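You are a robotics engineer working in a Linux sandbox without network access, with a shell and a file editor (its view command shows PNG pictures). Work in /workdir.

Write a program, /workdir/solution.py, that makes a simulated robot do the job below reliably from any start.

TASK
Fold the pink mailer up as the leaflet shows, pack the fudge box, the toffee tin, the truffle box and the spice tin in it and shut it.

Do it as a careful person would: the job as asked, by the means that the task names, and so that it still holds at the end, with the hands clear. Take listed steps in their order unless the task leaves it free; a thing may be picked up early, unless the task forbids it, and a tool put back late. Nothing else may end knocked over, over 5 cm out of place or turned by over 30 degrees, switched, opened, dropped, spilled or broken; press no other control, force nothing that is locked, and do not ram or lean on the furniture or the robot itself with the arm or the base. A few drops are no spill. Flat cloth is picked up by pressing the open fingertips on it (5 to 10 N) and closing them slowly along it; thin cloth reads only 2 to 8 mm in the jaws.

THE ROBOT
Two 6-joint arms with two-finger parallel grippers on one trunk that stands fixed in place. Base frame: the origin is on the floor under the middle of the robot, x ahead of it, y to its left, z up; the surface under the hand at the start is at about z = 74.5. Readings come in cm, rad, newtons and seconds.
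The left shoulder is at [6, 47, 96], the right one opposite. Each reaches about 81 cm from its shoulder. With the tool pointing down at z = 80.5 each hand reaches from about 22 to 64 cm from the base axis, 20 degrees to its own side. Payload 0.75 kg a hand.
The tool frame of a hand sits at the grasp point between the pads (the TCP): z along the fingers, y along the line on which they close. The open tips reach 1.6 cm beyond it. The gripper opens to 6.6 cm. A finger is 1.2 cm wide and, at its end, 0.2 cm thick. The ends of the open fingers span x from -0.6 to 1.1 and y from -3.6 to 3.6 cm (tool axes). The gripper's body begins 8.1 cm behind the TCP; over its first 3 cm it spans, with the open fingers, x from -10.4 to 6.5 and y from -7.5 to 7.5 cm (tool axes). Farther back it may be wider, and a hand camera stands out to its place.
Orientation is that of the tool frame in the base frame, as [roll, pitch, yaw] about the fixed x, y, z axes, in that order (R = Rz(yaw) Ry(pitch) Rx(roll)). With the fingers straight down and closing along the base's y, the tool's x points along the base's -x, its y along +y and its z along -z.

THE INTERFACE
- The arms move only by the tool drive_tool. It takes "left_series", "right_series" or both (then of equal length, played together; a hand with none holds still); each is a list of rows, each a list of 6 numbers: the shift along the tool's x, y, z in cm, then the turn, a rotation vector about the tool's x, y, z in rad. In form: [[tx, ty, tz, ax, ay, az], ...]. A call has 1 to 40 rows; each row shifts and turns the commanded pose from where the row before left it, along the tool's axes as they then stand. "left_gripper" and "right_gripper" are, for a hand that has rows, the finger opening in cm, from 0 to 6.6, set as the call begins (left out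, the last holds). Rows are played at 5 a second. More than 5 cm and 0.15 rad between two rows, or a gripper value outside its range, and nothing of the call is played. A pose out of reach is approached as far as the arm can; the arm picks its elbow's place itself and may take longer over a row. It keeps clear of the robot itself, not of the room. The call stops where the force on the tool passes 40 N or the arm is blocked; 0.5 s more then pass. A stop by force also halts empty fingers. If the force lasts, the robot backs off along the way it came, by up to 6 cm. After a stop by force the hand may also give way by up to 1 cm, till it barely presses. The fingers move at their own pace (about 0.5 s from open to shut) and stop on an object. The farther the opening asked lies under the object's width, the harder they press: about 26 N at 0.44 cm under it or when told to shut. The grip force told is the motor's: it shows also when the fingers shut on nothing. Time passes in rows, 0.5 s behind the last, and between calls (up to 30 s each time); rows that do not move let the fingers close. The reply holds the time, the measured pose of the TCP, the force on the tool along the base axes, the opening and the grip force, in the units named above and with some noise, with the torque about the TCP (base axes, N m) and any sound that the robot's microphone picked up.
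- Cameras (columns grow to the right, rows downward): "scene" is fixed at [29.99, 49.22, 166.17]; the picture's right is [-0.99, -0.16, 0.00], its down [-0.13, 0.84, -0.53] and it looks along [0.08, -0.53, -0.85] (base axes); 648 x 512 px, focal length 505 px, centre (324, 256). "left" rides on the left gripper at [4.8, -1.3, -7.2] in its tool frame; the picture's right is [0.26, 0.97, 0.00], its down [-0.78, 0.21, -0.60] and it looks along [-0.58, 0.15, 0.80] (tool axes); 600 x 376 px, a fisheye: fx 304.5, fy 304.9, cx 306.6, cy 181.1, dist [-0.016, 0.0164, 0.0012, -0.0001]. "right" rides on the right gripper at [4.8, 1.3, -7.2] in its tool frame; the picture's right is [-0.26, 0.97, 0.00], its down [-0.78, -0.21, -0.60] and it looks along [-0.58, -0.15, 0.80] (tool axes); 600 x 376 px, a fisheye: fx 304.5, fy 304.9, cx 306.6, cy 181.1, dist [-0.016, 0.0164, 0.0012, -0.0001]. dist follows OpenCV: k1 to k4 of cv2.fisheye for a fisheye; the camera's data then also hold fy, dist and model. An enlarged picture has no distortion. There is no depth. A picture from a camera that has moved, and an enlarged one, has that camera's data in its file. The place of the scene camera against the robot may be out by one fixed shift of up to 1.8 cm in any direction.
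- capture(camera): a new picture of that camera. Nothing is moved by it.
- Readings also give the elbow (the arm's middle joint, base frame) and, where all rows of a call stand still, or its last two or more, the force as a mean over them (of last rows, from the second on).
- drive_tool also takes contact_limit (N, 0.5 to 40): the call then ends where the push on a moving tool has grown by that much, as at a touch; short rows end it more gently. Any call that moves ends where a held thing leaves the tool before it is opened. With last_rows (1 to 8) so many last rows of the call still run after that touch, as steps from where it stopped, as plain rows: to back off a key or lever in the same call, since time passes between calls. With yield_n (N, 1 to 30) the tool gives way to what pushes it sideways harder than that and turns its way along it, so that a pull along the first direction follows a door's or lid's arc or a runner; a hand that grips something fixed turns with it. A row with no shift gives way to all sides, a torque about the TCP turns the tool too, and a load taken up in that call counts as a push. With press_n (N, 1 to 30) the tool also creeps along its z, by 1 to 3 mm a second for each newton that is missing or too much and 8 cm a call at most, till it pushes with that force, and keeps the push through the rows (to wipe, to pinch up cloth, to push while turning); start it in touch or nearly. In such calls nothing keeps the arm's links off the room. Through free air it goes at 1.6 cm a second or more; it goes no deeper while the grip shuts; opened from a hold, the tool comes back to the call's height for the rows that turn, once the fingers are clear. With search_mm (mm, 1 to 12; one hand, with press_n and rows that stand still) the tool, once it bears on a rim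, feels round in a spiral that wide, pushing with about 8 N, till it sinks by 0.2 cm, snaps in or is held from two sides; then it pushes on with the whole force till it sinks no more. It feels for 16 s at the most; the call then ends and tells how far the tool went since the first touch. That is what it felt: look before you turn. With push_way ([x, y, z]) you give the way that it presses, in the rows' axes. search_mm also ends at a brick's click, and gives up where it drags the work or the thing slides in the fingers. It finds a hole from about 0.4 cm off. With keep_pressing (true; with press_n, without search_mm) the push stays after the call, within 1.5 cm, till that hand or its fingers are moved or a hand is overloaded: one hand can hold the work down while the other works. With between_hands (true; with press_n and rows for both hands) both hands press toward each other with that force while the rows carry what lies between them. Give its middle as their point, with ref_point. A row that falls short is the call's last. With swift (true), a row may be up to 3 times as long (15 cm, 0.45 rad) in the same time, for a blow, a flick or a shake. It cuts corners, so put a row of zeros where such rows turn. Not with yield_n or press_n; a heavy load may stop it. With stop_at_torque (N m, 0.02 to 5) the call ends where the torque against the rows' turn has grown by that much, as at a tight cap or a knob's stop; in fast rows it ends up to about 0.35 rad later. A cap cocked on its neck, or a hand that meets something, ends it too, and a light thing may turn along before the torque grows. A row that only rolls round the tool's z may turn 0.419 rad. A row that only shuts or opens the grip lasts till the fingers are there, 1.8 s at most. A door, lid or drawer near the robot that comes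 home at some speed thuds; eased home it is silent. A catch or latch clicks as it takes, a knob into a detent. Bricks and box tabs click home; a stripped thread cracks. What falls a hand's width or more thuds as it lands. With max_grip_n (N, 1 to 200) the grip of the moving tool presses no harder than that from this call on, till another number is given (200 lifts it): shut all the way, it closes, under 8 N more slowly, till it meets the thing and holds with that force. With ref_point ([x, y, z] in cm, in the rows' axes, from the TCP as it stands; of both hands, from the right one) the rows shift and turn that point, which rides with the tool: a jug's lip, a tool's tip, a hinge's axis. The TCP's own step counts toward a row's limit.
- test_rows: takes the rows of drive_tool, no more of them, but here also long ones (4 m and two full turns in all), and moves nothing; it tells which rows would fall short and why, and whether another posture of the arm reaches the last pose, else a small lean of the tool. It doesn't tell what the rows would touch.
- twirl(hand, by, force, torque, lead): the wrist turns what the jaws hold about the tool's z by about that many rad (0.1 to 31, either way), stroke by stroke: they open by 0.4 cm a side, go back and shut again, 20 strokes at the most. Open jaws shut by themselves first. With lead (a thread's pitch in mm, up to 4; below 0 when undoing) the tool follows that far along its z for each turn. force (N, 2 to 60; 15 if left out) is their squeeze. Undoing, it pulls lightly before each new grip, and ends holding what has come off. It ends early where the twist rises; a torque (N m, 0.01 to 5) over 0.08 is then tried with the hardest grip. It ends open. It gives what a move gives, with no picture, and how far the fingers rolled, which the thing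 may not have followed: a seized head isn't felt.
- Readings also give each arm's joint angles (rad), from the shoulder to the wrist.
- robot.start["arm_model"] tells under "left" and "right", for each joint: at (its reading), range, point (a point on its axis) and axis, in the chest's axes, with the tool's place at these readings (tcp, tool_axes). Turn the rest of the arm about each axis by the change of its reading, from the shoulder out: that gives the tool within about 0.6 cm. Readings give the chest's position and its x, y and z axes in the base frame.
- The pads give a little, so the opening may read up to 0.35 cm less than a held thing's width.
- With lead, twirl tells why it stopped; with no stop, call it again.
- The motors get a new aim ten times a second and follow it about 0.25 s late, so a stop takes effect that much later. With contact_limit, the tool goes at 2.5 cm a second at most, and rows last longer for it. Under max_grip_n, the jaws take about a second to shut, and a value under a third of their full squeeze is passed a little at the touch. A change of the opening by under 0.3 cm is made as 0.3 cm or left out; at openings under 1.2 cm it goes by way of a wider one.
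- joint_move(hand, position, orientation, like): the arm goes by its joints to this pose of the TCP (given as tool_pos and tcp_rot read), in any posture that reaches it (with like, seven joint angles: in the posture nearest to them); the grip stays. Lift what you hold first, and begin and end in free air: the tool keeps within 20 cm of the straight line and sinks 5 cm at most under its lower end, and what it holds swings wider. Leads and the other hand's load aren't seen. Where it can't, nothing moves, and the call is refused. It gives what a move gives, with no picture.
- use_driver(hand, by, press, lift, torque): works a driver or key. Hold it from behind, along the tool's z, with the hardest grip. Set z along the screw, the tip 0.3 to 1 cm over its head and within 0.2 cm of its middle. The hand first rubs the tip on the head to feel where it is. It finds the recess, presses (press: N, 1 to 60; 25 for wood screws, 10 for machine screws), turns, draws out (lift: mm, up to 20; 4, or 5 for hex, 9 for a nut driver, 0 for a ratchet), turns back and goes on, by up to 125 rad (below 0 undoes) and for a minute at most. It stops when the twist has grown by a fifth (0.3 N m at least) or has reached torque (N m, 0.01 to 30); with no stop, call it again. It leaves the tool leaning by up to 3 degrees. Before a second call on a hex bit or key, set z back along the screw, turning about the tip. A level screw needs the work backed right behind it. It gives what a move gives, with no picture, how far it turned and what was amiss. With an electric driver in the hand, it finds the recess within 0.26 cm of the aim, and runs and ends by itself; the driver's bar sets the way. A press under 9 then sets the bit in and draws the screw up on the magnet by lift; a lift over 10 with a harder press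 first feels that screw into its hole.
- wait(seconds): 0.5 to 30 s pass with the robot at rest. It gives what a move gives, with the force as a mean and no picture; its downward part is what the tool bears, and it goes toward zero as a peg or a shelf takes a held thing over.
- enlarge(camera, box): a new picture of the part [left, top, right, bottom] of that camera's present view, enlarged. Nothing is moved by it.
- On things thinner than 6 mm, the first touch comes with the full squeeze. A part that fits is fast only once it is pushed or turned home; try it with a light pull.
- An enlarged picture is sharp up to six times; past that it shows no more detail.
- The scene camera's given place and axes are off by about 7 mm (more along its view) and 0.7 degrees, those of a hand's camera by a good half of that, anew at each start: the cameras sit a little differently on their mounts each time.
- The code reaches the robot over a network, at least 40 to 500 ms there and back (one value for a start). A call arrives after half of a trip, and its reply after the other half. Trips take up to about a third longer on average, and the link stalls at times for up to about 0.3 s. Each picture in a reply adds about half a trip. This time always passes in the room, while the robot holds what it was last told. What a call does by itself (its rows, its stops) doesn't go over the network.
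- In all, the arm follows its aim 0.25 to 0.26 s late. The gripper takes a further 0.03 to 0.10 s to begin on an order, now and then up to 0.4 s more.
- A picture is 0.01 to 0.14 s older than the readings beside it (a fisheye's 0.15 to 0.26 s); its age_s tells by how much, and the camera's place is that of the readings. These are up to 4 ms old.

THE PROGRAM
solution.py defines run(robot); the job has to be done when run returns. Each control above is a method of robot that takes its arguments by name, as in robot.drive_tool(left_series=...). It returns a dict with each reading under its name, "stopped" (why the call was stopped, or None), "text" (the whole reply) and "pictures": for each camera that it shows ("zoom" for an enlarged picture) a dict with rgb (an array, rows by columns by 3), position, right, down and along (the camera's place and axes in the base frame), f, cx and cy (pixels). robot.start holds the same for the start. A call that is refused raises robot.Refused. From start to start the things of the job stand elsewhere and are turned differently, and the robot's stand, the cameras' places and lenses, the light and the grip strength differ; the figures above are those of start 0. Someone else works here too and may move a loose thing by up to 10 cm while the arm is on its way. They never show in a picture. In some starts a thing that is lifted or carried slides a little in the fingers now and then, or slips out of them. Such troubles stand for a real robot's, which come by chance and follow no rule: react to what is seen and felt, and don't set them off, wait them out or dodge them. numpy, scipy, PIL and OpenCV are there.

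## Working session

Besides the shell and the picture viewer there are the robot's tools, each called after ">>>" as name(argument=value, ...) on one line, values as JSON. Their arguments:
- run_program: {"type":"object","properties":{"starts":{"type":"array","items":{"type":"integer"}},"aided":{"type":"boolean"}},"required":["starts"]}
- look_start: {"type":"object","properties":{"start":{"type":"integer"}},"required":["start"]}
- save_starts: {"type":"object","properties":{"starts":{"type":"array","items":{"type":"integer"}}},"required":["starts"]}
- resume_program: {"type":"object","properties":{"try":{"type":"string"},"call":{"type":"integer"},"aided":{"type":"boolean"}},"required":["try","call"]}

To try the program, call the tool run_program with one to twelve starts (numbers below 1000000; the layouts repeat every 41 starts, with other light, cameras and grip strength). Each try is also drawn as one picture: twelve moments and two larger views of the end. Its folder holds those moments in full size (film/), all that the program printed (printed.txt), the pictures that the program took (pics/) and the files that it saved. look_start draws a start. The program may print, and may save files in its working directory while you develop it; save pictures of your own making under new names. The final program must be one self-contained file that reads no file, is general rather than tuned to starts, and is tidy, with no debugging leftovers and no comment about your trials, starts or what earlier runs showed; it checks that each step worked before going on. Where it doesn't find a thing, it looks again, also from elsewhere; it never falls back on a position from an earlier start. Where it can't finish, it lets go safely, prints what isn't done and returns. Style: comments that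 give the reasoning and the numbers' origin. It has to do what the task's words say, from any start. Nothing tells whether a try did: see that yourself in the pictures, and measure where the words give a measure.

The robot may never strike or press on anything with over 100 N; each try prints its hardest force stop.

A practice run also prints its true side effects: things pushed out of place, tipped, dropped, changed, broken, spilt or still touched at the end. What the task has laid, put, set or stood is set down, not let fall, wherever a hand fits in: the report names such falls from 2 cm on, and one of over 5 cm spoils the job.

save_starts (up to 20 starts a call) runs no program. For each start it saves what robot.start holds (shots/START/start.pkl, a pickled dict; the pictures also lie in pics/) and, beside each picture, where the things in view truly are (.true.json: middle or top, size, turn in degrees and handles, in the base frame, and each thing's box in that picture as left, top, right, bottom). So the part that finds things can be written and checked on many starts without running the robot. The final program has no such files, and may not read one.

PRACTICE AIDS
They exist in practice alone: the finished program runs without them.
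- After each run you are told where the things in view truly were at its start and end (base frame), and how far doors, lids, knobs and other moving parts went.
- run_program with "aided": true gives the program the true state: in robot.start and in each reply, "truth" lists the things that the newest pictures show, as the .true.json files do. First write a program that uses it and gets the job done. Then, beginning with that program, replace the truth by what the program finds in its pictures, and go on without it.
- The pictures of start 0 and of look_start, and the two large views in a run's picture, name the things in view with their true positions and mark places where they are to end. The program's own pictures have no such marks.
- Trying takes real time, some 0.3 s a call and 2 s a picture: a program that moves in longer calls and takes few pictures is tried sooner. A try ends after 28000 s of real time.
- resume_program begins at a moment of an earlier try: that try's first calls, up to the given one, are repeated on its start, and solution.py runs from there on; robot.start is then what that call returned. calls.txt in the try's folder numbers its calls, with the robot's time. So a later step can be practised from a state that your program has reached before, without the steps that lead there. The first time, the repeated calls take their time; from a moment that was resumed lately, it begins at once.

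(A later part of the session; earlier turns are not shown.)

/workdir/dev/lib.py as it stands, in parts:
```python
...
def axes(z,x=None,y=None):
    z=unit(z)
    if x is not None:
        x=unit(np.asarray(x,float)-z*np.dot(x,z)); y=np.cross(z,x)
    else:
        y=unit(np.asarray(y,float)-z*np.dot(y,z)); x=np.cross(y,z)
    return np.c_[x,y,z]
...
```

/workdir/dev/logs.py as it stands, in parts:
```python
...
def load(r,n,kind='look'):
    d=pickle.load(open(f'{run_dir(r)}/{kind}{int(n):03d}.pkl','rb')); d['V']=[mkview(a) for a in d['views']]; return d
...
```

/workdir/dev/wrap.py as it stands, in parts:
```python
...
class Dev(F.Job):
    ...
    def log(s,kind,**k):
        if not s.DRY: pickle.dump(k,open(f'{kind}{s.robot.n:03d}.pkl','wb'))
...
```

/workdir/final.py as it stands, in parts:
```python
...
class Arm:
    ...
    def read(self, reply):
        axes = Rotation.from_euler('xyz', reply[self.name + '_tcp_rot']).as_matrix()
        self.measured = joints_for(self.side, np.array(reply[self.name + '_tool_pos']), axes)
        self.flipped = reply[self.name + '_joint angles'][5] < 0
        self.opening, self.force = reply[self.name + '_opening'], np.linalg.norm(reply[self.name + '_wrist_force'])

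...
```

```bash
cd /workdir; cp -r src /tmp/src_run140; cat > dev/digest.py <<'EOF'
import sys,glob,pickle,re
from wrap import *
for d in sorted(glob.glob(f'/workdir/runs/{sys.argv[1]}_*'),key=lambda d:int(d.split('start')[1])):
    L=sorted(glob.glob(d+'/look*.pkl')); l=pickle.load(open(L[-1],'rb')); out=''
    for t in l['raw']:
        if t['name'].split()[-1] in('box','tin'):
            m=min((pickle.load(open(f,'rb')) for f in L if int(f[-7:-4])>=t['n']),key=lambda x:0)['truth']
            out+=f" {t['name'][:3]}{m.axes.T@(t['centre']-m.origin)}t{t.get('tilt',0)}"
    txt=open(d+'/log.txt').read(); print('==',d[14:],out)
    print('  ',' '.join(f'{a}{b}' for a,b in re.findall(r'(\w+) (\d+)(?: [lr][\d.]+)*: ',txt) if int(b)>0 or a in('drag','turn')))
    for n,w in re.findall(r'(\w+ \d+)(?: [lr][\d.]+)*: Trying again: (.{0,75})',txt): print('     ',n,w)
EOF
tools/py dev/digest.py 140
```

```text
== 140_start0  fud[-0.2  5.6  1.3]t0 tof[ 3.1 -0.1  1.3]t0 tru[ 0.5 -5.4  1.3]t0 spi[-1.6 -0.3  1.3]t0
   tilt1 drag0 pry1 tilt2 turn0 turn0 turn0 fold_flap1 lead_wings_in2 lead_wings_in3 tuck_flap4 press_lid5
== 140_start2  fud[-0.5  5.6  1.3]t0 tof[ 3.1 -0.2  1.3]t0 tru[-0.2 -5.6  1.3]t0 spi[-1.8 -0.3  1.3]t0
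   pry1 tilt2 drag0 tilt1 turn0 turn0 reseat1 turn0 fold_flap1 lead_wings_in2 tuck_flap3 press_lid4
      turn 0 stopped in row 2 (right hand): the force on the tool passed its limit at 53
== 140_start4  fud[0.1 5.6 1.3]t0 tof[3.2 0.  1.3]t0 tru[ 0.7 -5.6  1.3]t0 spi[-1.5 -0.4  1.3]t0
   tilt1 drag0 tilt1 turn0 turn0 turn0 fold_flap1 lead_wings_in2 tuck_flap3 press_lid4
== 140_start6  fud[-0.2  5.7  1.3]t0 tof[ 3.  -0.2  1.3]t0 tru[ 0.8 -5.6  1.3]t0 spi[-1.7 -0.4  1.3]t0
   pry1 tilt2 drag0 tilt1 turn0 turn0 turn0 fold_flap1 lead_wings_in2 tuck_flap3 press_lid4
== 140_start8  fud[0.2 5.6 1.3]t0 tof[ 2.6 -0.1  1.3]t0 tru[-0.7 -5.6  1.3]t0 spi[-1.9 -0.3  1.3]t0
   tilt1 drag0 tilt1 turn0 turn0 turn0 fold_flap1 lead_wings_in2 tuck_flap3 press_lid4
== 140_start9  fud[0.3 5.5 1.3]t0 tof[ 3.1 -0.1  1.3]t0 tru[-0.3 -5.8  1.3]t0 spi[-1.6 -0.6  1.3]t0
   pry1 tilt2 drag0 pry1 tilt2 turn0 turn0 turn0 fold_flap1 lead_wings_in2 tuck_flap3 press_lid4
== 140_start13  fud[0.4 5.5 1.3]t0 tof[ 2.9 -0.1  1.3]t0 tru[ 0.6 -6.2  1.3]t0 spi[-1.6 -1.   1.3]t0
   pry1 tilt2 drag0 pry1 tilt2 turn0 turn0 turn0 pack_item1 pack_item2 fold_flap1 lead_wings_in2 tuck_flap3 press_lid4
      pack_item 0 stopped in row 5 (right hand): the held thing left the tool; the commanded 
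      pack_item 1 stopped in row 5 (right hand): the held thing left the tool; the commanded 
== 140_start16  fud[-0.2  5.3  1.3]t0 tof[ 2.5 -0.4  1.3]t0 tru[ 0.1 -5.8  1.3]t0 spi[-2.3 -0.3  1.3]t0
   tilt1 drag0 tilt1 turn0 turn0 turn0 pack_item1 fold_flap1 lead_wings_in2 tuck_flap3 press_lid4
      pack_item 0 the toffee tin is not where it was
== 140_start17  fud[0.2 5.8 1.3]t0 tof[2.9 0.1 1.3]t0 tru[-0.1 -6.4  1.3]t0 spi[-2.  -0.2  1.3]t0
   tilt1 drag0 tilt1 turn0 turn0 turn0 pack_item1 fold_flap1 lead_wings_in2 row32 lead_wings_in3 row1 row3 tuck_flap4 row4 tuck_flap5 row1 tuck_flap6 press_lid7
      pack_item 0 the fudge box is not where it was
      lead_wings_in 3 an arm fell short
      tuck_flap 4 an arm fell short
      tuck_flap 5 an arm fell short
== 140_start19  fud[-0.7  5.6  1.3]t0 tof[ 2.9 -0.   1.3]t0 tru[ 0.8 -5.8  1.3]t0 spi[-1.8 -0.2  1.3]t0
   pry1 pry2 pry3 tilt4 row7 drag0 drag1 drag2 tilt1 turn0 turn0 turn0 pack_item1 fold_flap1 lead_wings_in2 tuck_flap3 press_lid4
      drag 0 an arm fell short
      drag 1 stopped in row 7 (left hand): the force on the tool passed its limit at 56 
      turn 0 stopped in row 3 (right hand): the force on the tool passed its limit at 44
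      lock_at_slab 0 stopped in row 3 (right hand): the force on the tool passed its limit at 47
      lock_at_slab 0 stopped in row 3 (right hand): the force on the tool passed its limit at 48
      pack_item 0 the truffle box is not where it was
```

```bash
cd /workdir
cp -r src /workdir/dev/src_run140; cp final.py dev/final_run140.py
echo == 2; grep -n -B12 -A8 'at 53' runs/140_start2/log.txt | cut -c1-170; echo == 13; grep -A9 'found truffle' runs/140_start13/log.txt | cut -c1-200 | head -14;  echo == 17; grep -A22 'fold_wings' runs/140_start17/log.txt | cut -c1-200
```

```text
== 2
20-     208 follow r[ 1.6 10.3  7.2]g0.0 [24.9,-0.1,181] front=85 LO=85 LB=88 LF=89
21-     209 carry l[-4.7 -5.   2.3]g0.2 [23.8,-0.2,180] front=85 LO=86 LB=89 LF=89
22-     210 push l[-5.6 -4.9  2.3]g0.2 [23.3,-0.3,180] front=85 LO=87 LB=89 LF=89
23-     211 push l[-5.4 -4.9  2.3]g0.2 [23.2,-0.3,180] front=86 LO=87 LB=89 LF=89 RB=86
24-     212 back_against_slab l[-5.8 -4.9  2.5]g0.2 [23.5,-0.3,180 TILT1] front=85 LO=88 LB=89 LF=89
25-     213 follow r[1.4 7.6 3.1]g3.6 [23.7,-0.1,179 TILT1] front=85 back=87 LO=90 LT=95 LI=45 LB=90 LF=90
26-     214 follow r[1.7 8.1 1.1]g2.9 [23.7,-0.2,180 TILT1] front=86 back=86 LO=90 LT=97 LI=61 LB=90 LF=90
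27-     215 follow r[1.6 9.2 1. ]g1.1 [23.7,-0.3,180 TILT1] front=85 back=86 LO=90 LT=70 LI=109 LB=90 LF=90
28-     216 set_grip r[1.5 9.3 0.9]g0.8 [23.8,-0.3,180 TILT1] front=85 LO=90 LT=70 LI=110 LB=90 LF=90
29-     217 push r[1.5 9.3 0.9]g0.8 [23.7,-0.3,180 TILT1] front=85 LO=90 LT=71 LI=109 LB=90 LF=90
30-     218 push r[1.5 9.3 0.8]g0.8 [23.7,-0.3,180 TILT1] front=85 LO=90 LT=78 LI=103 LB=90 LF=90
31-   NOTE 219
32:turn 0 r0.5: Trying again: stopped in row 2 (right hand): the force on the tool passed its limit at 53 N (the readings are from after the stop); the commanded pose is 
33- 230 t496 [33.6,-0.6,180] front=83 back=83 LO=90 LT=79 LI=115~ LB=89 | 0.69  VIS LT=59/79 LB=83/89
34- 233 t501 [33.6,-0.6,180] front=83 back=83 LO=90 LT=79 LI=100 LB=89 LF=90 | 0.67  VIS LT=43/79 LI=127/100 LB=82/89 LF=82/90
35-     235 follow r[1.6 9.2 1.5]g3.0 [33.6,-0.6,180] front=83 back=83 LT=79 LI=100
36-     236 follow r[1.7 9.2 1.4]g0.8 [33.6,-0.8,179] front=83 back=83 LT=79 LI=101
37-     237 push r[1.8 9.2 1.2]g0.9 [33.6,-0.8,179] front=83 back=83 LT=80 LI=101
38-     238 push r[1.9 9.4 0.6]g0.9 [33.6,-1.1,179] front=83 back=83 LT=80 LI=100
39-     239 let_go r[1.7 9.1 0.9]g4.0 [33.7,0.0,179] front=83 back=83 LT=79 LI=100
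40- 243 t523 [33.7,0.0,179] LT=79 LI=100 | 0.69  VIS LT=90/79 LI=90/100
== 13
 found truffle box 2 [-0.1 -0.   0. ] [0.1 0.2]    NOTE 334 stopped in row 5 (right hand): the held thing left the tool; the comma
hover [0.1 0.2] 2.02 pack_item 0: Trying again: stopped in row 5 (right hand): the held thing left the tool; the commanded pose is now the measured one
 341 t785 [36.6,0.4,0]  | 0.74  
 found truffle box 2 [-0.1  0.4  0. ] [0.2 0.2]    NOTE 350 stopped in row 5 (right hand): the held thing left the tool; the comma
hover [0.1 0.2] 1.77 pack_item 1: Trying again: stopped in row 5 (right hand): the held thing left the tool; the commanded pose is now the measured one
 357 t812 [36.6,0.4,0]  | 0.70  
 found truffle box 2 [-0.4  0.7  0. ] [0.2 0.1] hover [0.1 0.1] 3.52 pack_item 2:  374 t853 [36.6,0.4,0]  | 0.67  
 found spice tin 2 [-0.1 -0.1  0. ] [0.1 0.1] hover [-0.   0.2] 4.52 pack_item 0:  392 t899 [36.7,0.5,0]  | 0.66  
fold_wings 0:  401 t928 [37.3,0.1,3] LW=58 RW=60 | 0.71  
fold_flap 1 r2.0:  414 t961 [38.1,0.1,3] flap=61 LW=44 | 0.69 [-0.   0.5 -0.6] 
lead_wings_in 2 l0.1 r0.3:  420 t986 [36.3,-0.2,7] lid=46 LW=88 RW=88 | 0.63  
tuck_flap 3 r0.4:  431 t1022 [36.6,0.1,10] lid=79 flap=99 | 0.52  VIS flap=91/99 LW=94/89
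press_lid 4:  437 t1038 [36.6,0.1,10] lid=91 | 0.59 ±flap12 ±LW12 ±RW12  VIS flap=95/88 LW=104/89 RO=96/90 RW=82/89
 440 t1044 [36.6,0.1,10] lid=91 | 0.65 ±RW4  VIS LW=104/89 RW=75/89
== 17
fold_wings 0:  340 t787 [37.1,0.7,0] LW=60 RW=58 | 0.59 [ 0.4 -0.5 -0.2] 
fold_flap 1 r2.4:  354 t823 [37.8,0.5,0] flap=59 LW=45 | 0.63  
lead_wings_in 2 l0.1 r0.1:  361 t853 [23.9,-1.2,5] lid=11 LW=59 | 0.31 [ 0.6 -2.8 -2.4] VIS back=85/91 lid=21/11 LW=22/59 RW=88/58
 364 t861 [23.9,-1.2,5] LW=59 | 0.28 [-1.2 -1.1  6. ] VIS RF=95/90
 367 t871 [23.9,-1.2,5] LW=59 | 0.35 ±RW12 [   3.3   -0.1 -179.2] VIS lid=43/2 flap=66/58 LW=88/59 RW=89/58
 370 t886 [23.9,-1.2,5] LW=59 | 0.64 [ 0.1 -0.5 -0.5] 
   NOTE 372 left hand w 32 (row 32: the arm would meet the robot's body; short by 0.4 cm and 0.035 rad)
lead_wings_in 3 l1.4 r0.2: Trying again: an arm fell short
   NOTE 374 left hand w 1 (row 1: the arm would meet the robot's body; short by 0.6 cm and 0.017 rad)
   anchor left [ 0 26  6  6 -3  4] [ 0 26  4  3 -4  3]
   anchor right [ 4  7 22  7 -5 -3] [ 0  8 13  4 -5  0]
 381 t913 [23.2,-2.2,0] lid=49 flap=39 LW=88 RW=88 | 0.43  VIS flap=50/39 LB=84/90
   NOTE 385 right handow 3 (row 3: the arm would meet the robot's body; short by 0.6 cm and 0.017 rad)
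tuck_flap 4 r1.7: Trying again: an arm fell short
   anchor left [-5 16  0  0 17 16] [-3 15  1  7  8 -1]
   anchor right [ 1  0 -1 -8 -3 -3] [ 0  0  1 -7 -3 -4]
 395 t942 [24.8,-1.9,4] flap=60 | 0.51  
   NOTE 399 right handow 4 (row 4: the arm would meet the robot's body; short by 0.4 cm and 0.0 rad)
tuck_flap 5 r4.2: Trying again: an arm fell short
   NOTE 403 right handow 1 (row 1: the arm would meet the robot's body; short by 0.4 cm and 0.017 rad)
   anchor left [ -1   8   3   8   4 -13] [ 0  7  2  1  6 -5]
   anchor right [-4 29 -2  2  2  8] [-1 28 -1  1  1  6]
 408 t967 [26.1,-1.8,20]  | 0.56  VIS front=96/90
```

```bash
cd /workdir; grep -v '^     [0-9]* \(push\|set_grip\|carry\)' runs/140_start19/log.txt | cut -c1-190 | sed -n 5,62p
```

```text
pry 0 l6.8 l0.3 r4.4 r0.3:  47 t99 [23.3,6.7,-1]  | 0.84  
pry 1 l6.2 l0.4 r4.9 r0.4:  67 t139 [23.0,8.3,-1]  | 0.84 [ 0.  -0.5 -0.2] 
pry 2 l6.7 l0.3 r2.2 r0.3:  87 t180 [22.8,9.4,1]  | 0.84  
pry 3 l6.6 l0.4 r1.9 r0.3:  107 t221 [22.7,10.3,2] RB=15 | 0.84  
tilt 4 l6.6 l0.4 r1.8:  120 t249 [22.7,10.5,2] back=53~ RB=4 | 0.78  
   NOTE 121 left hand w 7 (row 7: the arm would meet the robot's body; short by 0.3 cm and 0.07 rad)
drag 0: Trying again: an arm fell short
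   anchor left [-12 -24 -18  -9   6   5] [-3  0 -5 -3  1  3]
   anchor right [  6   9 -25  -7  -8   5] [ 3 11 -2 -3 -5  1]
 130 t262 [22.7,10.5,2]  | 0.80  
   NOTE 132
drag 1: Trying again: stopped in row 7 (left hand): the force on the tool passed its limit at 56 N (the readings are from after the stop); the commanded pose is now the measured one
 139 t282 [22.7,10.6,2]  | 0.81  
drag 2:  146 t301 [35.8,8.8,-1] back=46~ | 0.74 [ 0.1 -0.5 -0.2] 
pry 0 l1.2 l0.3 r1.1 r0.2:  166 t341 [35.8,8.9,-1] RF=23 | 0.83 [ 0.1 -0.5 -0.8] 
tilt 1 l1.2 l0.3 r1.2:  178 t372 [35.9,9.1,-2] front=58 RF=4 | 0.76 [ 0.1 -0.5 -0.6] 
fold_ear 0 l0.5:  186 t394 [36.1,9.2,-2] LB=82 | 0.75 [-0.  -0.5 -1. ] 
fold_ear 0 l0.5:  194 t416 [36.4,9.1,-3] front=51 LF=84 | 0.76 [-0.  -0.5 -0.7] 
fold_ear 0 r0.5:  202 t440 [36.4,9.1,-3] RB=79 | 0.74  
fold_ear 0 r0.5:  210 t462 [36.4,9.3,-4] RF=80 | 0.79 [-0.1 -0.5  0.1] 
lift_side 0 l1.6:  227 t503 [36.0,8.2,1] front=59 LO=47 | 0.77  
lift_side 0 r1.8:  244 t542 [35.7,8.4,1] RO=47 | 0.75 [ 0.  -0.5 -0.6] 
turn 0:  253 t568 [35.3,0.7,-178] back=51 | 0.75 [-0.  -0.5 -0.4] 
 259 t583 [25.2,0.2,-179]  | 0.71  
     261 follow r[1.3 9.8 7.7]g0.0 [25.1,0.3,-178 TILT1] front=85 LO=89 LI=-4 LB=89 LF=89
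     265 back_against_slab l[-6.2 -5.3  2.2]g0.2 [23.6,0.2,-179] front=84 LO=90 LI=-4 LB=90 LF=90 RB=85
     266 follow r[1.2 7.2 5.3]g3.8 [23.7,0.4,-180] front=83 LO=92 LT=64 LI=41 LB=124 LF=113
   NOTE 267
turn 0 r0.5: Trying again: stopped in row 3 (right hand): the force on the tool passed its limit at 44 N (the readings are from after the stop); the commanded pose is now the measured one
 278 t616 [32.9,0.2,-177] front=59 LT=38 LI=26 | 0.66 [ 0.  -0.5  0.3] VIS LI=10/26
 281 t622 [32.9,0.2,-177] front=59 LT=38 LI=26 | 0.67  VIS LT=59/38 LI=2/26 RB=72/79
 287 t640 [24.9,0.2,-178] LT=38 LI=26 RB=79 | 0.60  VIS LT=62/38 LI=2/26 RB=74/79
     289 follow r[1.3 9.8 7.5]g0.0 [24.8,0.2,-178] front=84 LO=74 LT=38 LI=26 RB=79 RF=80
     293 back_against_slab l[-6.3 -5.4  2.4]g0.2 [23.7,0.4,-179] front=84 LO=68 LT=45 LI=29 RB=86 RF=80
     294 follow r[0.8 6.1 6.3]g3.7 [23.8,0.6,-181] front=87 LO=74 LT=86 LI=22 LB=87 LF=135 RF=82
   NOTE 295
lock_at_slab 0 r0.5: Trying again: stopped in row 3 (right hand): the force on the tool passed its limit at 47 N (the readings are from after the stop); the commanded pose is now the measure
 306 t675 [32.8,0.9,-176] front=59 LT=46 LI=27 RB=79 | 0.69 [ 0.  -0.6  0.2] VIS LT=64/46 LI=2/27
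 309 t679 [32.8,0.9,-176] front=59 LT=46 LI=27 RB=79 | 0.70 [ 0.  -0.6  0.3] VIS LT=64/46 LI=3/27
 315 t699 [25.0,0.3,-178] LT=46 LI=26 | 0.60 [-0.  -0.6 -1.1] VIS LT=64/46 LI=3/26
     317 follow r[ 1.7 10.   7.5]g0.0 [24.9,0.3,-178] front=84 back=80 LO=63 LT=47 LI=26 LF=85 RO=42
     321 back_against_slab l[-6.3 -5.7  2.5]g0.2 [23.6,0.4,-179] front=83 LO=59 LT=50 LI=27 LB=86 LF=84 RO=42
     322 follow r[1.3 5.9 6.3]g3.7 [23.6,0.5,-180] front=86 LO=75 LT=86 LI=21 LB=88 LF=127 RO=42
   NOTE 323
lock_at_slab 0 r0.4: Trying again: stopped in row 3 (right hand): the force on the tool passed its limit at 48 N (the readings are from after the stop); the commanded pose is now the measure
 334 t735 [32.1,0.3,-176] front=59 LT=49 LI=27 | 0.67 [ 0.  -0.6 -0.4] VIS LT=68/49 LI=6/27
 337 t741 [32.1,0.3,-176] front=59 LT=49 LI=27 | 0.75 [-0.  -0.5 -0.5] VIS LI=17/27
 343 t757 [24.8,0.3,-178]  | 0.73  
     345 follow r[ 1.6 10.1  5.5]g0.0 [24.7,0.4,-178] front=84 LO=86 LT=49 LI=26 LB=88 LF=89
     349 back_against_slab l[-6.4 -5.2  2.1]g0.2 [23.8,0.5,-179] front=84 LO=86 LT=49 LI=26 LB=89 LF=89
     350 follow r[1.3 7.2 3.7]g3.7 [24.1,0.7,-180] front=84 back=84 LO=90 LT=87 LI=43 LB=92 LF=92
     351 follow r[1.3 7.7 1. ]g3.0 [24.1,0.7,-179] front=84 back=84 LO=89 LT=91 LI=68 LB=90 LF=89
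     352 follow r[1.4 8.6 1.1]g1.1 [24.1,0.6,-180] front=84 back=84 LO=90 LT=70 LI=108 LB=90 LF=90
     356 let_go r[1.2 8.6 0.8]g4.0 [24.2,0.6,-179] front=85 LO=90 LT=73 LI=106 LB=90 LF=90
 359 t787 [24.2,0.5,-179] LO=90 LT=74 LI=105 LB=90 LF=90 | 0.55 [ 0.2 -0.5 -0.3] VIS LB=80/90 LF=84/90
 361 t790 [24.2,0.5,-179] LO=90 LT=74 LI=105 LB=90 LF=90 | 0.56 [ 0.2 -0.7 -0.5] VIS LT=98/74 LI=88/105 LB=81/90 LF=82/90
   NOTE 363 heard: click, click
     363 follow r[-2.5  8.5  6. ]g0.0 [24.2,0.4,-179] front=85 LT=86 LI=94 RO=42
```

```bash
cd /workdir; wc -l src/*.py final.py; cat src/6_fold.py
```

```text
   376 src/1_geometry.py
   274 src/2_vision.py
   115 src/3_items.py
   355 src/4_motion.py
   166 src/5_look.py
   460 src/6_fold.py
   254 src/7_close.py
  2000 final.py
  4000 total

# ----------------------------------------------------------------------------------- folding

# A crease springs back to about half of the angle that it was bent to, so each is bent well past
# its place. Way points are given for the left side and mirrored.
FLOOR_SPOTS = np.array([(1, -3), (3, -3), (3, -7), (-3.5, -7)])
EAR_SPAN, EAR_GRIP = 5.23, {'front': -8.4, 'back': 9.0}  # from its crease to its rim; u at which it is pinched
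AT_SLAB = SLAB_FACE + HALF_DEPTH + CARD / 2             # x of the mailer when its back wall lies against the slab
SHOULDER_DOWN, SHOULDER_PLAY = np.eye(6)[1], 0.045      # rad between the aims at which it sinks and rises
PRY_HOVER, PRY_HEIGHT = np.array([1.1, 0.7]), 3.2       # beside an edge and above the table, clear of the hand's error
# Tilt, lean along the edge and swivel of the hand in the two goes of a pry.
PRY_STYLES = (((20, 15, 12), (40, 15, 15)), ((13, 20, 25), (33, 10, 10)), ((13, 10, 10), (25, 20, 15)))


def scoop(out, tilt, along, finger):
    """Axes of an open hand whose given finger lies toward out and lowest, leaning along the edge too."""
    level = np.c_[finger * np.cross(Z, out), finger * out, -Z]
    return rot(out, -along) @ rot(np.cross(Z, out), tilt) @ level


def from_front(tilt, lean_about_u=0):
    """Closing along v and leaning toward the front wall, the camera's bracket away from the lid."""
    return rot(X, -lean_about_u) @ rot(Y, -tilt) @ DOWN @ rot(Z, 180)


def chain_of(side, angles):
    return {on_side(side, part): angle for part, angle in zip(CHAIN, angles)}


class Folder(Eyes):
    """The moves that make a tray of the flat blank."""

    place = None

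    def angle(self, part, side=0):
        return self.mailer.angles[on_side(side, part) if side else part]

    def point(self, panel, angles, point):
        return card_point(panel, {**self.mailer.angles, **angles}, point)

    def until(self, done, move, failure, tries=5):
        """Makes the move and looks, till it is seen to be done."""
        self.attempt, self.caution = 0, 0.0
        for attempt in range(tries):
            if done():
                return
            self.attempt = attempt
            try:
                move()
            except Setback as setback:
                print('Trying again:', setback)
                self.recover()
            self.look()
        if not done():
            raise GiveUp(failure)

    def recover(self):
        """Opens the fingers off whatever they pinch and draws the hands back."""
        for arm in self.arms:
            arm.load_radius = 0.0
            try:
                self.play({arm: arm.q[None]}, {arm: arm.opening + 1.5}, max_grip_n=200)
                self.withdraw([arm], back=5, up=1)
            except Setback:
                pass

    def either_hand(self, planner):
        """The better of the two hands' plans; the hands take turns at being favoured."""
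        return min((planner(arm) for arm in self.arms),
                   key=lambda plan: plan.cost + 0.3 * (plan.arm is self.arms[self.attempt // 2 % 2]) * (self.attempt > 1))

    def release(self, plan):
        if plan.holder is not None:
            self.withdraw([self.other(plan.arm)], up=3)

    def perform(self, plan, step):
        self.begin(plan)
        self.follow({plan.arm: plan.stroke}, step)
        self.release(plan)

    # Getting under the flat card.

    def pry_plan(self, arm, u, ear):
        """Two goes at an ear's edge: the first leaves it a little off the table, so that the second, with the
        finger laid flatter, slides under it."""
        edge, out, strokes = np.array([u, 14.23 * arm.side, 0]), arm.side * Y, []
        points = edge + [1.5 * out + 3 * Z, PRY_HOVER @ (out, Z), PRY_HEIGHT * Z - 1.6 * out]
        for (i, styles), finger, way in itertools.product(enumerate(PRY_STYLES), (1, -1), (1, -1)):
            axes = [rot(Z, way * swivel) @ scoop(out, tilt, way * along, finger) for tilt, along, swivel in styles]
            corners = [tip(finger, grip) - 0.5 * np.sign(each[2, 0]) * X for each in axes for grip in (OPEN, OPEN, 3.6)]
            strokes.append(Stroke([*points, *points], np.repeat(axes, 3, 0), corners, OPEN,
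                                  cost=0.2 * ((i - self.attempt) % len(PRY_STYLES))))
        return self.plan(arm, strokes, [{}, {}, {ear: 40}] * 2, pressers(arm.side, FLOOR_SPOTS), bare=7.2, sink=1.3)

    def pry(self, plan):
        self.begin(plan)
        self.lift_edge(plan.arm, plan.stroke[:2], PRY_HEIGHT)
        self.approach({plan.arm: plan.stroke[3:]})
        self.lift_edge(plan.arm, plan.stroke[3:5], PRY_HEIGHT - 1)
        self.release(plan)

    def lift_edge(self, arm, stroke, height):
        """Lifts a flat ear by friction on its cut edge.

        The lower corner of one finger is set on the table and closed against the edge with a weak grip,
        which keeps the push even while the hand rises along the edge's arc. The table's pressure is dosed
        with the shoulder joint alone, since friction hides such small forces from the readings.
        """
        out = self.mailer.axes @ (arm.side * Y)

        def corner(q):
            """How far the finger's corner is beside the edge and above the table."""
            position, axes = pose_of(arm.side, q)
            return np.array([out, Z]) @ (position + axes @ stroke.tips[0] - self.mailer.to_base(stroke.points[1])) + PRY_HOVER

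        self.follow({arm: stroke}, 1)
        lead = arm.commanded - arm.measured
        slack, sinking = lead[1], (corner(arm.q) - corner(arm.q + 1e-3 * SHOULDER_DOWN))[1] / 1e-3
        touch = np.outer(np.linspace(0.25, 1, 4), SHOULDER_DOWN) * (corner(arm.q)[1] + 0.55) / sinking
        self.play({arm: arm.commanded + arm.errors[:6] + touch}, raw=True)
        position, axes = arm.pose()
        inward = np.linspace(arm.q, joints_for(arm.side, position - max(corner(arm.q)[0] - 0.3, 0) * out, axes), 4)
        self.play({arm: inward + lead + 0.002 * SHOULDER_DOWN}, {arm: 1.6}, hold=3, raw=True, max_grip_n=4.5)
        lead = (arm.commanded - arm.measured) * (1 - SHOULDER_DOWN)
        self.play({arm: [arm.q + lead + (slack + 0.004) * SHOULDER_DOWN]}, hold=0, raw=True)
        lead = (arm.commanded - arm.measured) * (1 - SHOULDER_DOWN) + (slack - SHOULDER_PLAY) * SHOULDER_DOWN
        (position, axes), rise = arm.pose(), np.linspace(0, height, int(height / 0.35) + 1)[:, None]
        arc = joints_for(arm.side, position + 1.15 * rise * Z - (EAR_SPAN - np.sqrt(EAR_SPAN ** 2 - rise ** 2)) * out, axes)
        self.play({arm: np.r_[[arm.q + 0.015 * SHOULDER_DOWN], arc] + lead}, hold=0, raw=True)
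        position, axes = arm.pose()
        self.play({arm: arm.line([(position + 1.5 * (out + Z), axes)], 1)}, {arm: OPEN}, hold=0, max_grip_n=200)

    def tilt_plan(self, arm, wall):
        """Pinches a raised ear and swings the stiffer wall that carries it up and over. On the way the ear is bent
        outward, or it would come to stand on the floor and stop the wall."""
        side, ear, u, strokes = arm.side, on_side(arm.side, wall + ' ear'), EAR_GRIP[wall], []
        swings = np.maximum((-9, 20, 40, 62, 85, 105, 122, 90, 62), self.angle(wall))
        entry = np.array([self.point(ear, {ear: self.angle(ear) - 15}, (u, side * v, -0.8)) for v in (17.5, 16.4, 12.5)])
        entry[:, 2] = np.maximum(entry[:, 2], (2.5, 0.45, 0.45))
        level = panel_frames(self.mailer.angles)[0][NAMES.index(wall)]
        turns = np.sign(u) * (swings - swings[0])
        for bend, outward in itertools.product((61, 53, 45), (17, 27)):
            bends = bend, bend, 0.8 * bend, 0.4 * bend, -4, -0.7 * outward, -outward, -4, 24
            shapes = [{wall: swing, ear: angle} for swing, angle in zip(swings, bends)]
            frames = [panel_frames(shape)[0][NAMES.index(ear)] for shape in shapes]
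            held = [self.point(ear, shape, (u, side * 11.3, CARD / 2)) for shape in shapes]
            for swivel, slip in itertools.product(range(-40, 41, 10), (0, 0.15, 0.3, 0.45, 0.6)):   # the pads can turn on the card
                axes = [level @ lean(side, 44) @ rot(Y, swivel)] * 3
                axes += [frame @ lean(side, 89) @ rot(Y, swivel + slip * turn) for frame, turn in zip(frames, turns)]
                strokes.append(Stroke([*entry, *held], axes, [tip(side, 4.5)] * 3 + [tip()] * len(held), [4.5] * 3 + [0] * len(held),
                                      cost=0.01 * (abs(swivel) + bend - 45 + 120 * slip)))
        return self.plan(arm, strokes, [{}] * 3 + shapes, pressers(side, [(3, -3), (0, -7), (-3.5, -7), (3, -12), (2, -17.5)]), bare=6)

    def tilt(self, plan):
        self.begin(plan)
        self.follow({plan.arm: plan.stroke[:4]}, 0.8, hold=2)
        if plan.arm.opening < 0.08:
            raise Setback('the card is not between the fingers')
        self.follow({plan.arm: plan.stroke[3:]})
        self.let_go([plan.arm], 3.5, back=6)
        self.release(plan)

    def lift_by_ear(self, wall):
        """The next move toward getting the front or back wall off the table by one of its ears. Where the hands have
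        no room or reach, the mailer is first slid so that the ears come nearer to the middle of their range."""
        u = np.sign(EAR_GRIP[wall]) * 8.4

        def is_raised(arm):
            return self.point(on_side(arm.side, wall + ' ear'), {}, (u, 14.23 * arm.side, 0))[2] > 0.7

        def planner(arm):
            tilting = self.tilt_plan(arm, wall)
            if is_raised(arm):
                return tilting._replace(cost=tilting.cost - 0.1 * self.angle(wall + ' ear', arm.side))
            prying = self.pry_plan(arm, u, on_side(arm.side, wall + ' ear'))
            return prying._replace(cost=prying.cost + tilting.cost + 1)

        plan = self.either_hand(planner)
        if plan.cost > 12:
            self.drag(self.free_place([self.mailer.origin[0] - np.sign(u) * 2.5]))
        elif is_raised(plan.arm):
            self.hopes = {wall: 54, on_side(plan.arm.side, wall + ' ear'): 5}
            self.tilt(plan)
        else:
            self.hopes = {on_side(plan.arm.side, wall + ' ear'): 22}
            self.pry(plan)

    def raise_back_wall(self):
        self.until(lambda: self.angle('back') > 38, lambda: self.lift_by_ear('back'), 'the back wall does not stay up', 10)

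    # Front wall and ears.

    def free_place(self, depths):
        """The place at one of these x that is most nearly central and square to the robot, with a clear way
        there and with room for the fingers beyond the side walls."""
        start = self.mailer.vector()[:3]
        outline = np.r_[(self.mailer.rim()[::5] - self.mailer.origin) @ self.mailer.axes, [(0, 23.5, 0.5), (0, -23.5, 0.5)]]

        def cost(place):
            gaps = self.room.gap(np.array([Mailer(*pose).to_base(outline) for pose in np.linspace(start, place, 5)[1:]]))
            return (crowding(gaps[-1].min() - 1) + crowding(gaps.min()) + 20 * (gaps < 0.3).mean()
                    + np.abs(place - (depths[0], 0, 0)) @ (0.05, 0.02, 0.04))

        return min(np.array(list(itertools.product(depths, range(-12, 9, 2), range(-10, 11, 5)))), key=cost)

    def drag(self, place):
        """Both hands press on the flat side walls and slide the mailer."""
        there, spots = Mailer(*place, self.mailer.angles), {}
        for arm in self.arms:
            options = pressers(-arm.side, [(1, -17.5), (4, -17.5)])
            costs = sum(self.rate(arm, options, [{}], 2.2, 0, mailer)[0] for mailer in (self.mailer, there))
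            spots[arm] = self.descent(options[costs.argmin()], 10)
        self.approach(spots)
        self.follow(spots, 0.8)
        pull = 3 * unit(there.origin - self.mailer.origin + 1e-6 * Z) - 10 * Z
        self.play({arm: loaded(arm.side, self.carried(arm, spot, place, 0.8, 2.3), pull, tip()) for arm, spot in spots.items()})
        self.mailer = there
        self.withdraw(self.arms, up=3)

    def carried(self, arm, stroke, place, step=1.0, turn=5.0):
        """Rows in which the hand keeps the stroke's last pose on the mailer while that goes to place."""
        start = self.mailer.vector()[:3]
        count = int(max(np.linalg.norm((place - start)[:2]) / step, abs(place[2] - start[2]) / turn)) + 2
        poses = [stroke.pose(Mailer(*pose), -1) for pose in np.linspace(start, place, count)]
        return joints_for(arm.side, *(np.array(part) for part in zip(*poses)))

    def settle(self):
        """Brings the mailer far enough from the slab for a hand at its front wall."""
        self.place = self.free_place((36.5, 38))
        self.until(lambda: self.is_settled(1), lambda: self.drag(self.place), 'the mailer does not slide to its working place')

    def is_settled(self, leeway):
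        return (np.abs(self.mailer.vector()[:3] - self.place - (0.7 * leeway, 0, 0)) < leeway * np.array((2, 3, 6))).all()

    def settled(self, move):
        """The move, unless the pushes so far have shifted the mailer so that it has to be slid back first."""
        return lambda: move() if self.is_settled(1.5) else self.drag(self.place)

    def raise_front_wall(self):
        self.until(lambda: self.angle('front') > 38, self.settled(lambda: self.lift_by_ear('front')), 'the front wall does not stay up', 10)

    def fold_ear(self, arm, part):
        """The shut fingers come behind an ear and push it round till it lies against its wall."""
        side, ear, sense = arm.side, on_side(arm.side, part), 1 if part == 'back ear' else -1
        now = self.mailer.angles[ear]
        # Angle, height on the wall, distance from the ear's crease, distance behind it.
        table = [(now, 3.2, 8, 2), (now, 3.2, 4, 1.6)]
        table += [(swing, np.interp(swing, (20, 100), (3, 1.7)), np.interp(swing, (60, 110), (3.8, 4.3)), 0.2)
                  for swing in np.linspace(now + 5, 170, 9)]
        table += [(swing, 2, 4.3, 0.2) for swing in (130, 100, 70)] + [(60, 4, 8, 1.5)]
        points = [self.point(ear, {ear: swing}, (sense * (HALF_DEPTH + up), side * (9 + out), -behind)) for swing, up, out, behind in table]
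        shapes = [{ear: max(row[0], 85) if i > 10 else row[0]} for i, row in enumerate(table)]
        strokes = [Stroke(points, [lean(side, tilt, 90 + sense * np.interp(row[0], (30, 150), (first, then)), roll) for row in table])
                   for tilt in (52, 40, 30) for first in (0, 15) for then in (0, -20, -40) for roll in (0, 90, -90)]
        self.hopes = {ear: 85, part.split()[0]: self.angle(part.split()[0])}
        self.perform(self.plan(arm, strokes, shapes, pressers(side, [(0, -3), (0, -7), (2, -13)])), 1.2)

    def fold_ears(self):
        for arm, part in itertools.product(self.arms, ('back ear', 'front ear')):
            self.until(lambda: self.angle(part, arm.side) > 68, self.settled(lambda: self.fold_ear(arm, part)),
                       'an ear does not stay folded', 7)

    # Side walls.

    def side_plan(self, arm, slant):
        """The shut fingers' way behind a side wall, and the other hand's hold on the slanted front wall.

        The fingertips lift near the rim, which would jam on the fingers if they went farther under a flat wall.
        Once the wall is steep they slide down past its inner creases, which are not to bend yet, and push it over.
        """
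        now = self.angle('outer', arm.side)
        table = np.array([      # the fingertips' v and w, and the wall's angle
            (24, 2.5, 0), (23, 0.5, 0), (20.3, 0.5, 4), (19.7, 2.9, 18), (18.7, 5.5, 32), (17, 7.8, 46), (14.7, 9.5, 58), (12.4, 10.3, 70),
            (11.3, 7.5, 74), (10.3, 4.8, 79), (9, 4.9, 95), (7.1, 4.4, 115), (10, 4.6, 85), (13.5, 4.2, 62), (20, 5, 53)])
        points = np.c_[np.full(len(table), -1), table[:, :2] * (arm.side, 1)]
        strokes = [Stroke(points, lean(arm.side, tilt, bearing, roll), cost=0.01 * abs(tilt - 44))
                   for tilt in (37, 44, 51) for bearing in (60, 75, 90) for roll in (0, 180)]
        holds = [Stroke([(-HALF_DEPTH, -arm.side * v, 0) + 2.1 * slant @ Z], slant @ lean(-arm.side, tilt, 90, roll), cost=0.004 * tilt + 0.03 * v)
                 for v in (0, 2) for tilt in (5, 15, 25) for roll in (90, -90)]
        return self.plan(arm, strokes, [{'front': 75, on_side(arm.side, 'outer'): max(angle, now)} for angle in table[:, 2]], holds, bare=6)

    def lift_side(self, arm):
        """To let the fingers under a side wall, the other hand rocks the tray on its back crease by some 15 degrees.
        It then lets the front wall lean, whose ear would else pin the side wall down, and at last draws back the
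        tray, which creeps away when let go."""
        holder, slant = self.other(arm), rot(Y, -15)
        plan = self.side_plan(arm, slant)
        upright, foot = slant.T @ plan.holder.axes[0], plan.holder.points[0] - 2.1 * slant @ Z
        rock = Stroke(foot + [2.1 * Z, (0.1, 0, 3.9), (0.55, 0, 5.6), 2.1 * slant @ Z], [upright] * 3 + [slant @ upright])
        self.hopes = {'front': self.angle('front'), on_side(arm.side, 'outer'): 53}
        self.grasp(holder, self.front_grasp(foot[1], upright))
        self.approach({arm: plan.stroke})
        self.follow({holder: rock[:3]})
        self.follow({arm: plan.stroke[:3]}, 0.8)
        self.follow({holder: rock[2:]}, 0.8, hold=0)
        self.push([holder], -7 * Z, hold=0)
        self.follow({arm: plan.stroke[2:]}, 1)
        self.withdraw([arm], back=4)
        self.carry(holder, plan.holder, self.place - 1.2 * X)
        self.let_go([holder], OPEN)

    def raise_sides(self):
        """They have to stay steep: once front and back wall stand, the ears pin a flat wall down, whereas a steep
        one pushes them in."""
        for arm in self.arms:
            self.until(lambda: self.angle('outer', arm.side) > 38, lambda: self.lift_side(arm), 'a side wall does not come up')

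    def front_grasp(self, v, axes, short=0.0):
        """The stroke that takes the front wall between the fingers and stands it up, to short of upright."""
        u, slant = min(self.point('front', {}, (-11.5, v, 0))[0] + 2, -HALF_DEPTH), rot(Y, -short)
        w, axes = 3.4 if any(item.packed for item in self.room.items) else 2.1, slant @ axes
        return Stroke([(u, v, w) - 6.5 * axes[:, 2], (u, v, w), (-HALF_DEPTH, v, 0) + w * slant @ Z], axes, grips=(OPEN, OPEN, 0))

    @staticmethod
    def pinch(point, axes, opening):
        return Stroke([point - 6 * axes[:, 2], point, point], axes, grips=(opening, opening, 0))

    def grasp(self, arm, stroke):
        self.approach({arm: stroke}, park=True)
        self.follow({arm: stroke[:2]}, 1.5)
        self.follow({arm: stroke[1:]}, 0.6, hold=3)
        if not 0.08 < arm.opening < 1.6:
            raise Setback('the wall is not between the fingers')

    def carry(self, arm, stroke, place):
        self.play({arm: self.carried(arm, stroke, place)})
        self.mailer = Mailer(*place, self.mailer.angles)

    def carry_margin(self, arm, stroke, place):
        rows = self.carried(arm, stroke, place)
        return joint_margin(rows).min() if np.abs(np.diff(rows, axis=0)).max() < 1 else -1

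    def nearest_turn(self, yaw):
        return self.mailer.yaw + (yaw - self.mailer.yaw + 180) % 360 - 180

    def turn(self, x, y, yaw):
        """Slides the mailer by its front wall to this place."""
        near = self.nearest_turn(yaw)
        options = [(arm, self.front_grasp(v, lean(1, 0, 90, roll)), np.array([x, y, goal]))
                   for arm in self.arms for v in (-4, 4) for roll in (90, -90) for goal in (near - 360, near, near + 360)
                   if abs(goal - self.mailer.yaw) < 230]
        arm, stroke, place = max(options, key=lambda option: self.carry_margin(*option))
        self.hopes = {'front': self.angle('front')}
        self.grasp(arm, stroke)
        self.carry(arm, stroke, place)
        self.let_go([arm], OPEN)

    def turn_to(self, x, yaw, within):
        self.until(lambda: (np.abs(self.mailer.vector()[:3] - (x, 0, self.nearest_turn(yaw))) < within).all(),
                   lambda: self.turn(x, 0, yaw), 'the mailer cannot be turned')

    def roll_in(self, arm, side, midway):
        """Raises a side wall and rolls its inner half over the ears.

        The inner finger folds the inner wall down, close to its creases so that the outer one of them gives
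        first, while the outer finger keeps the wall upright. The squeeze comes low down, where it swings the
        tabs over their slots.
        """
        top, inner = self.angle('top', side), self.angle('inner', side)
        over = 5.6 if top + inner > 70 else 7.5         # a wall that has been rolled before stands lower
        # The inner fingertip's v and w, tilt, opening, inward push, and the three creases.
        table = np.array([
            (21, over - 2.5, 45, 0, 0, 47, top, inner), (14.3, over - 2.2, 45, 0, 0, 47, top, inner), (12, over - 0.5, 45, 0, 1, 67, top, inner),
            (10.2, over, 45, 0, 2, 82, top, inner), (9.6, 8, 45, 3.7, 2, 84, top, inner), (8, 8.2, 45, 3.7, 3, 90, 35, inner),
            (6.8, 7.3, 44, 3.7, 3, 90, 55, inner), (6.2, 5.9, 30, 3.7, 3, 90, 80, max(inner, 15)), (5.8, 4.5, 14, 3.7, 3, 90, 90, 30),
            (5.7, 3.3, 3, 3.7, 2, 90, 90, 45), (6.4, 2.8, 0, 3, 1, 90, 90, 55), (6.4, 0.9, 0, 3, 1, 90, 90, 65), (8.4, 1.4, 0, 1, 0, 90, 88, 88)])
        v, w, tilts, grips, pushes = table[:, :5].T
        strokes = [Stroke(np.c_[1.6 + 0 * v, side * v, w],
                          [from_front(np.interp(tilt, (10, 32), (last, first)), side * tilt) for tilt in tilts],
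                          [tip(side, grip) for grip in grips], grips, np.outer(pushes, -side * Y), 0.01 * (abs(last - first) + first))
                   for first in (0, 7, 14, 21, 28) for last in (21, 28, 35)]
        stroke = self.plan(arm, strokes, [chain_of(side, row[5:]) for row in table], bare=9.5, beside=self.other(arm).q).stroke
        self.hopes = chain_of(side, (90, 85, 95))
        self.approach({arm: stroke})
        self.follow({arm: stroke[:4]}, 1)
        midway()
        self.follow({arm: stroke[3:]}, 1)
        self.set_grip([arm], 0, hold=3)
        self.slide_tabs_in(arm)

    def slide_tabs_in(self, arm):
        """The squeezed tabs stand just over their slots, held up by the pad: with a weak grip it drags them down."""
        self.push([arm], -4 * Z, hold=2, max_grip_n=6)
        self.push([arm], -14 * Z, hold=3)
        self.let_go([arm], 4, back=8)

    def seat(self, arm, side):
        """Presses the rolled wall's top down till the tabs click home."""
        spots = [Stroke([(-2.5, 8.5 * side, 6.4)], rot(Y, -tilt) @ DOWN @ rot(Z, roll), cost=0.01 * abs(tilt - 22))
                 for tilt in (12, 22, 32) for roll in (90, -90, 180)]
        descent = self.descent(self.plan(arm, spots, [{}], bare=3.5, beside=self.other(arm).q).stroke, 18)
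        self.hopes = chain_of(side, (90, 91, 89))
        self.approach({arm: descent})
        self.follow({arm: descent}, 0.8, hold=2)
        self.withdraw([arm], up=3)

    def lock_side(self, holder, side, midway=lambda: None):
        self.look(holder)
        self.roll_in(self.other(holder), side, midway)
        self.look(holder)
        if self.mailer.is_locked(side):
            self.seat(self.other(holder), side)

    def reseat(self, side):
        """For a wall that holds without having clicked: its tabs stand on the floor beside the slots."""
        arm = self.right if side > 0 else self.left
        self.grasp(arm, self.pinch((1.6, 9 * side, 1.6), from_front(25), 3))
        self.slide_tabs_in(arm)
        self.look()
        if self.mailer.is_locked(side):
            self.seat(arm, side)

    def back_against_slab(self):
        """Feels for the slab and eases off again, since a wall that leans inward is in the rolled wall's way."""
        position, axes = pose_of(1, self.left.goal)
        hold = Stroke([(position - self.mailer.origin) @ self.mailer.axes], self.mailer.axes.T @ axes, tips=0)
        self.carry(self.left, hold, np.array([AT_SLAB, self.mailer.origin[1], self.nearest_turn(180)]))
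        for _ in range(2):
            self.push([self.left], -10 * X - 4 * Z, hold=2)
        eased = joints_for(1, self.left.pose()[0] + 0.35 * X, axes)
        self.play({self.left: loaded(1, eased[None], -4 * Z, tip())}, hold=2)
        self.mailer = Mailer(AT_SLAB + 0.35, *self.mailer.vector()[1:3], {**self.mailer.angles, 'back': 87})

    def lock_at_slab(self):
        """Front and back wall must both stand upright while the first side is rolled in, and only one hand
        is free to hold: so it pinches the front wall and backs the back wall against the slab, the last
        bit of the way only when the side wall has passed the edge of the lid's wing."""
        self.turn_to(35, 180, (4, 4, 20))
        near, clear = (np.array([x, 0, self.nearest_turn(180)]) for x in (AT_SLAB + 1.4, 33))
        stroke = self.front_grasp(-5.5, lean(-1, 15, 90, -90), 5)
        self.hopes = {'front': 86}
        self.grasp(self.left, stroke)
        try:
            self.carry(self.left, stroke, near)
            self.hopes = {'front': 86, 'back': 79}
            self.mailer = self.mailer.folded(self.hopes)
            self.lock_side(self.left, 1, self.back_against_slab)
        except Setback:
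            self.let_go([self.right], self.right.opening + 2)
            raise
        finally:        # at the slab it overhangs the table's edge, so it is never let go there
            self.travel({self.right: self.parking(self.right)})
            self.carry(self.left, stroke, clear)
            self.mailer = self.mailer.folded({'front': 53, 'back': 47})     # unless the side wall holds them up
            self.hopes = {**chain_of(1, (90, 90, 90)), 'front': 85, 'back': 85}
        self.let_go([self.left], OPEN)

    def lock_second_side(self):
        """The finished wall keeps front and back upright now, and is a handle for the other hand."""
        self.turn_to(33, 180, (2.5, 4, 12))
        self.grasp(self.right, self.pinch((-1.5, 9, 3.4), from_front(25), 4))
        self.push([self.right], -6 * Z)
        self.lock_side(self.right, -1)
        self.let_go([self.right], 4)

    def lock_sides(self):
        for side, lock in ((1, self.lock_at_slab), (-1, self.lock_second_side)):
            clicks = self.clicks
            self.until(lambda: self.mailer.is_locked(side) and (self.clicks > clicks or self.attempt > 3),
                       lambda: self.reseat(side) if self.mailer.is_locked(side) else lock(), 'a side wall does not lock', 7)
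```

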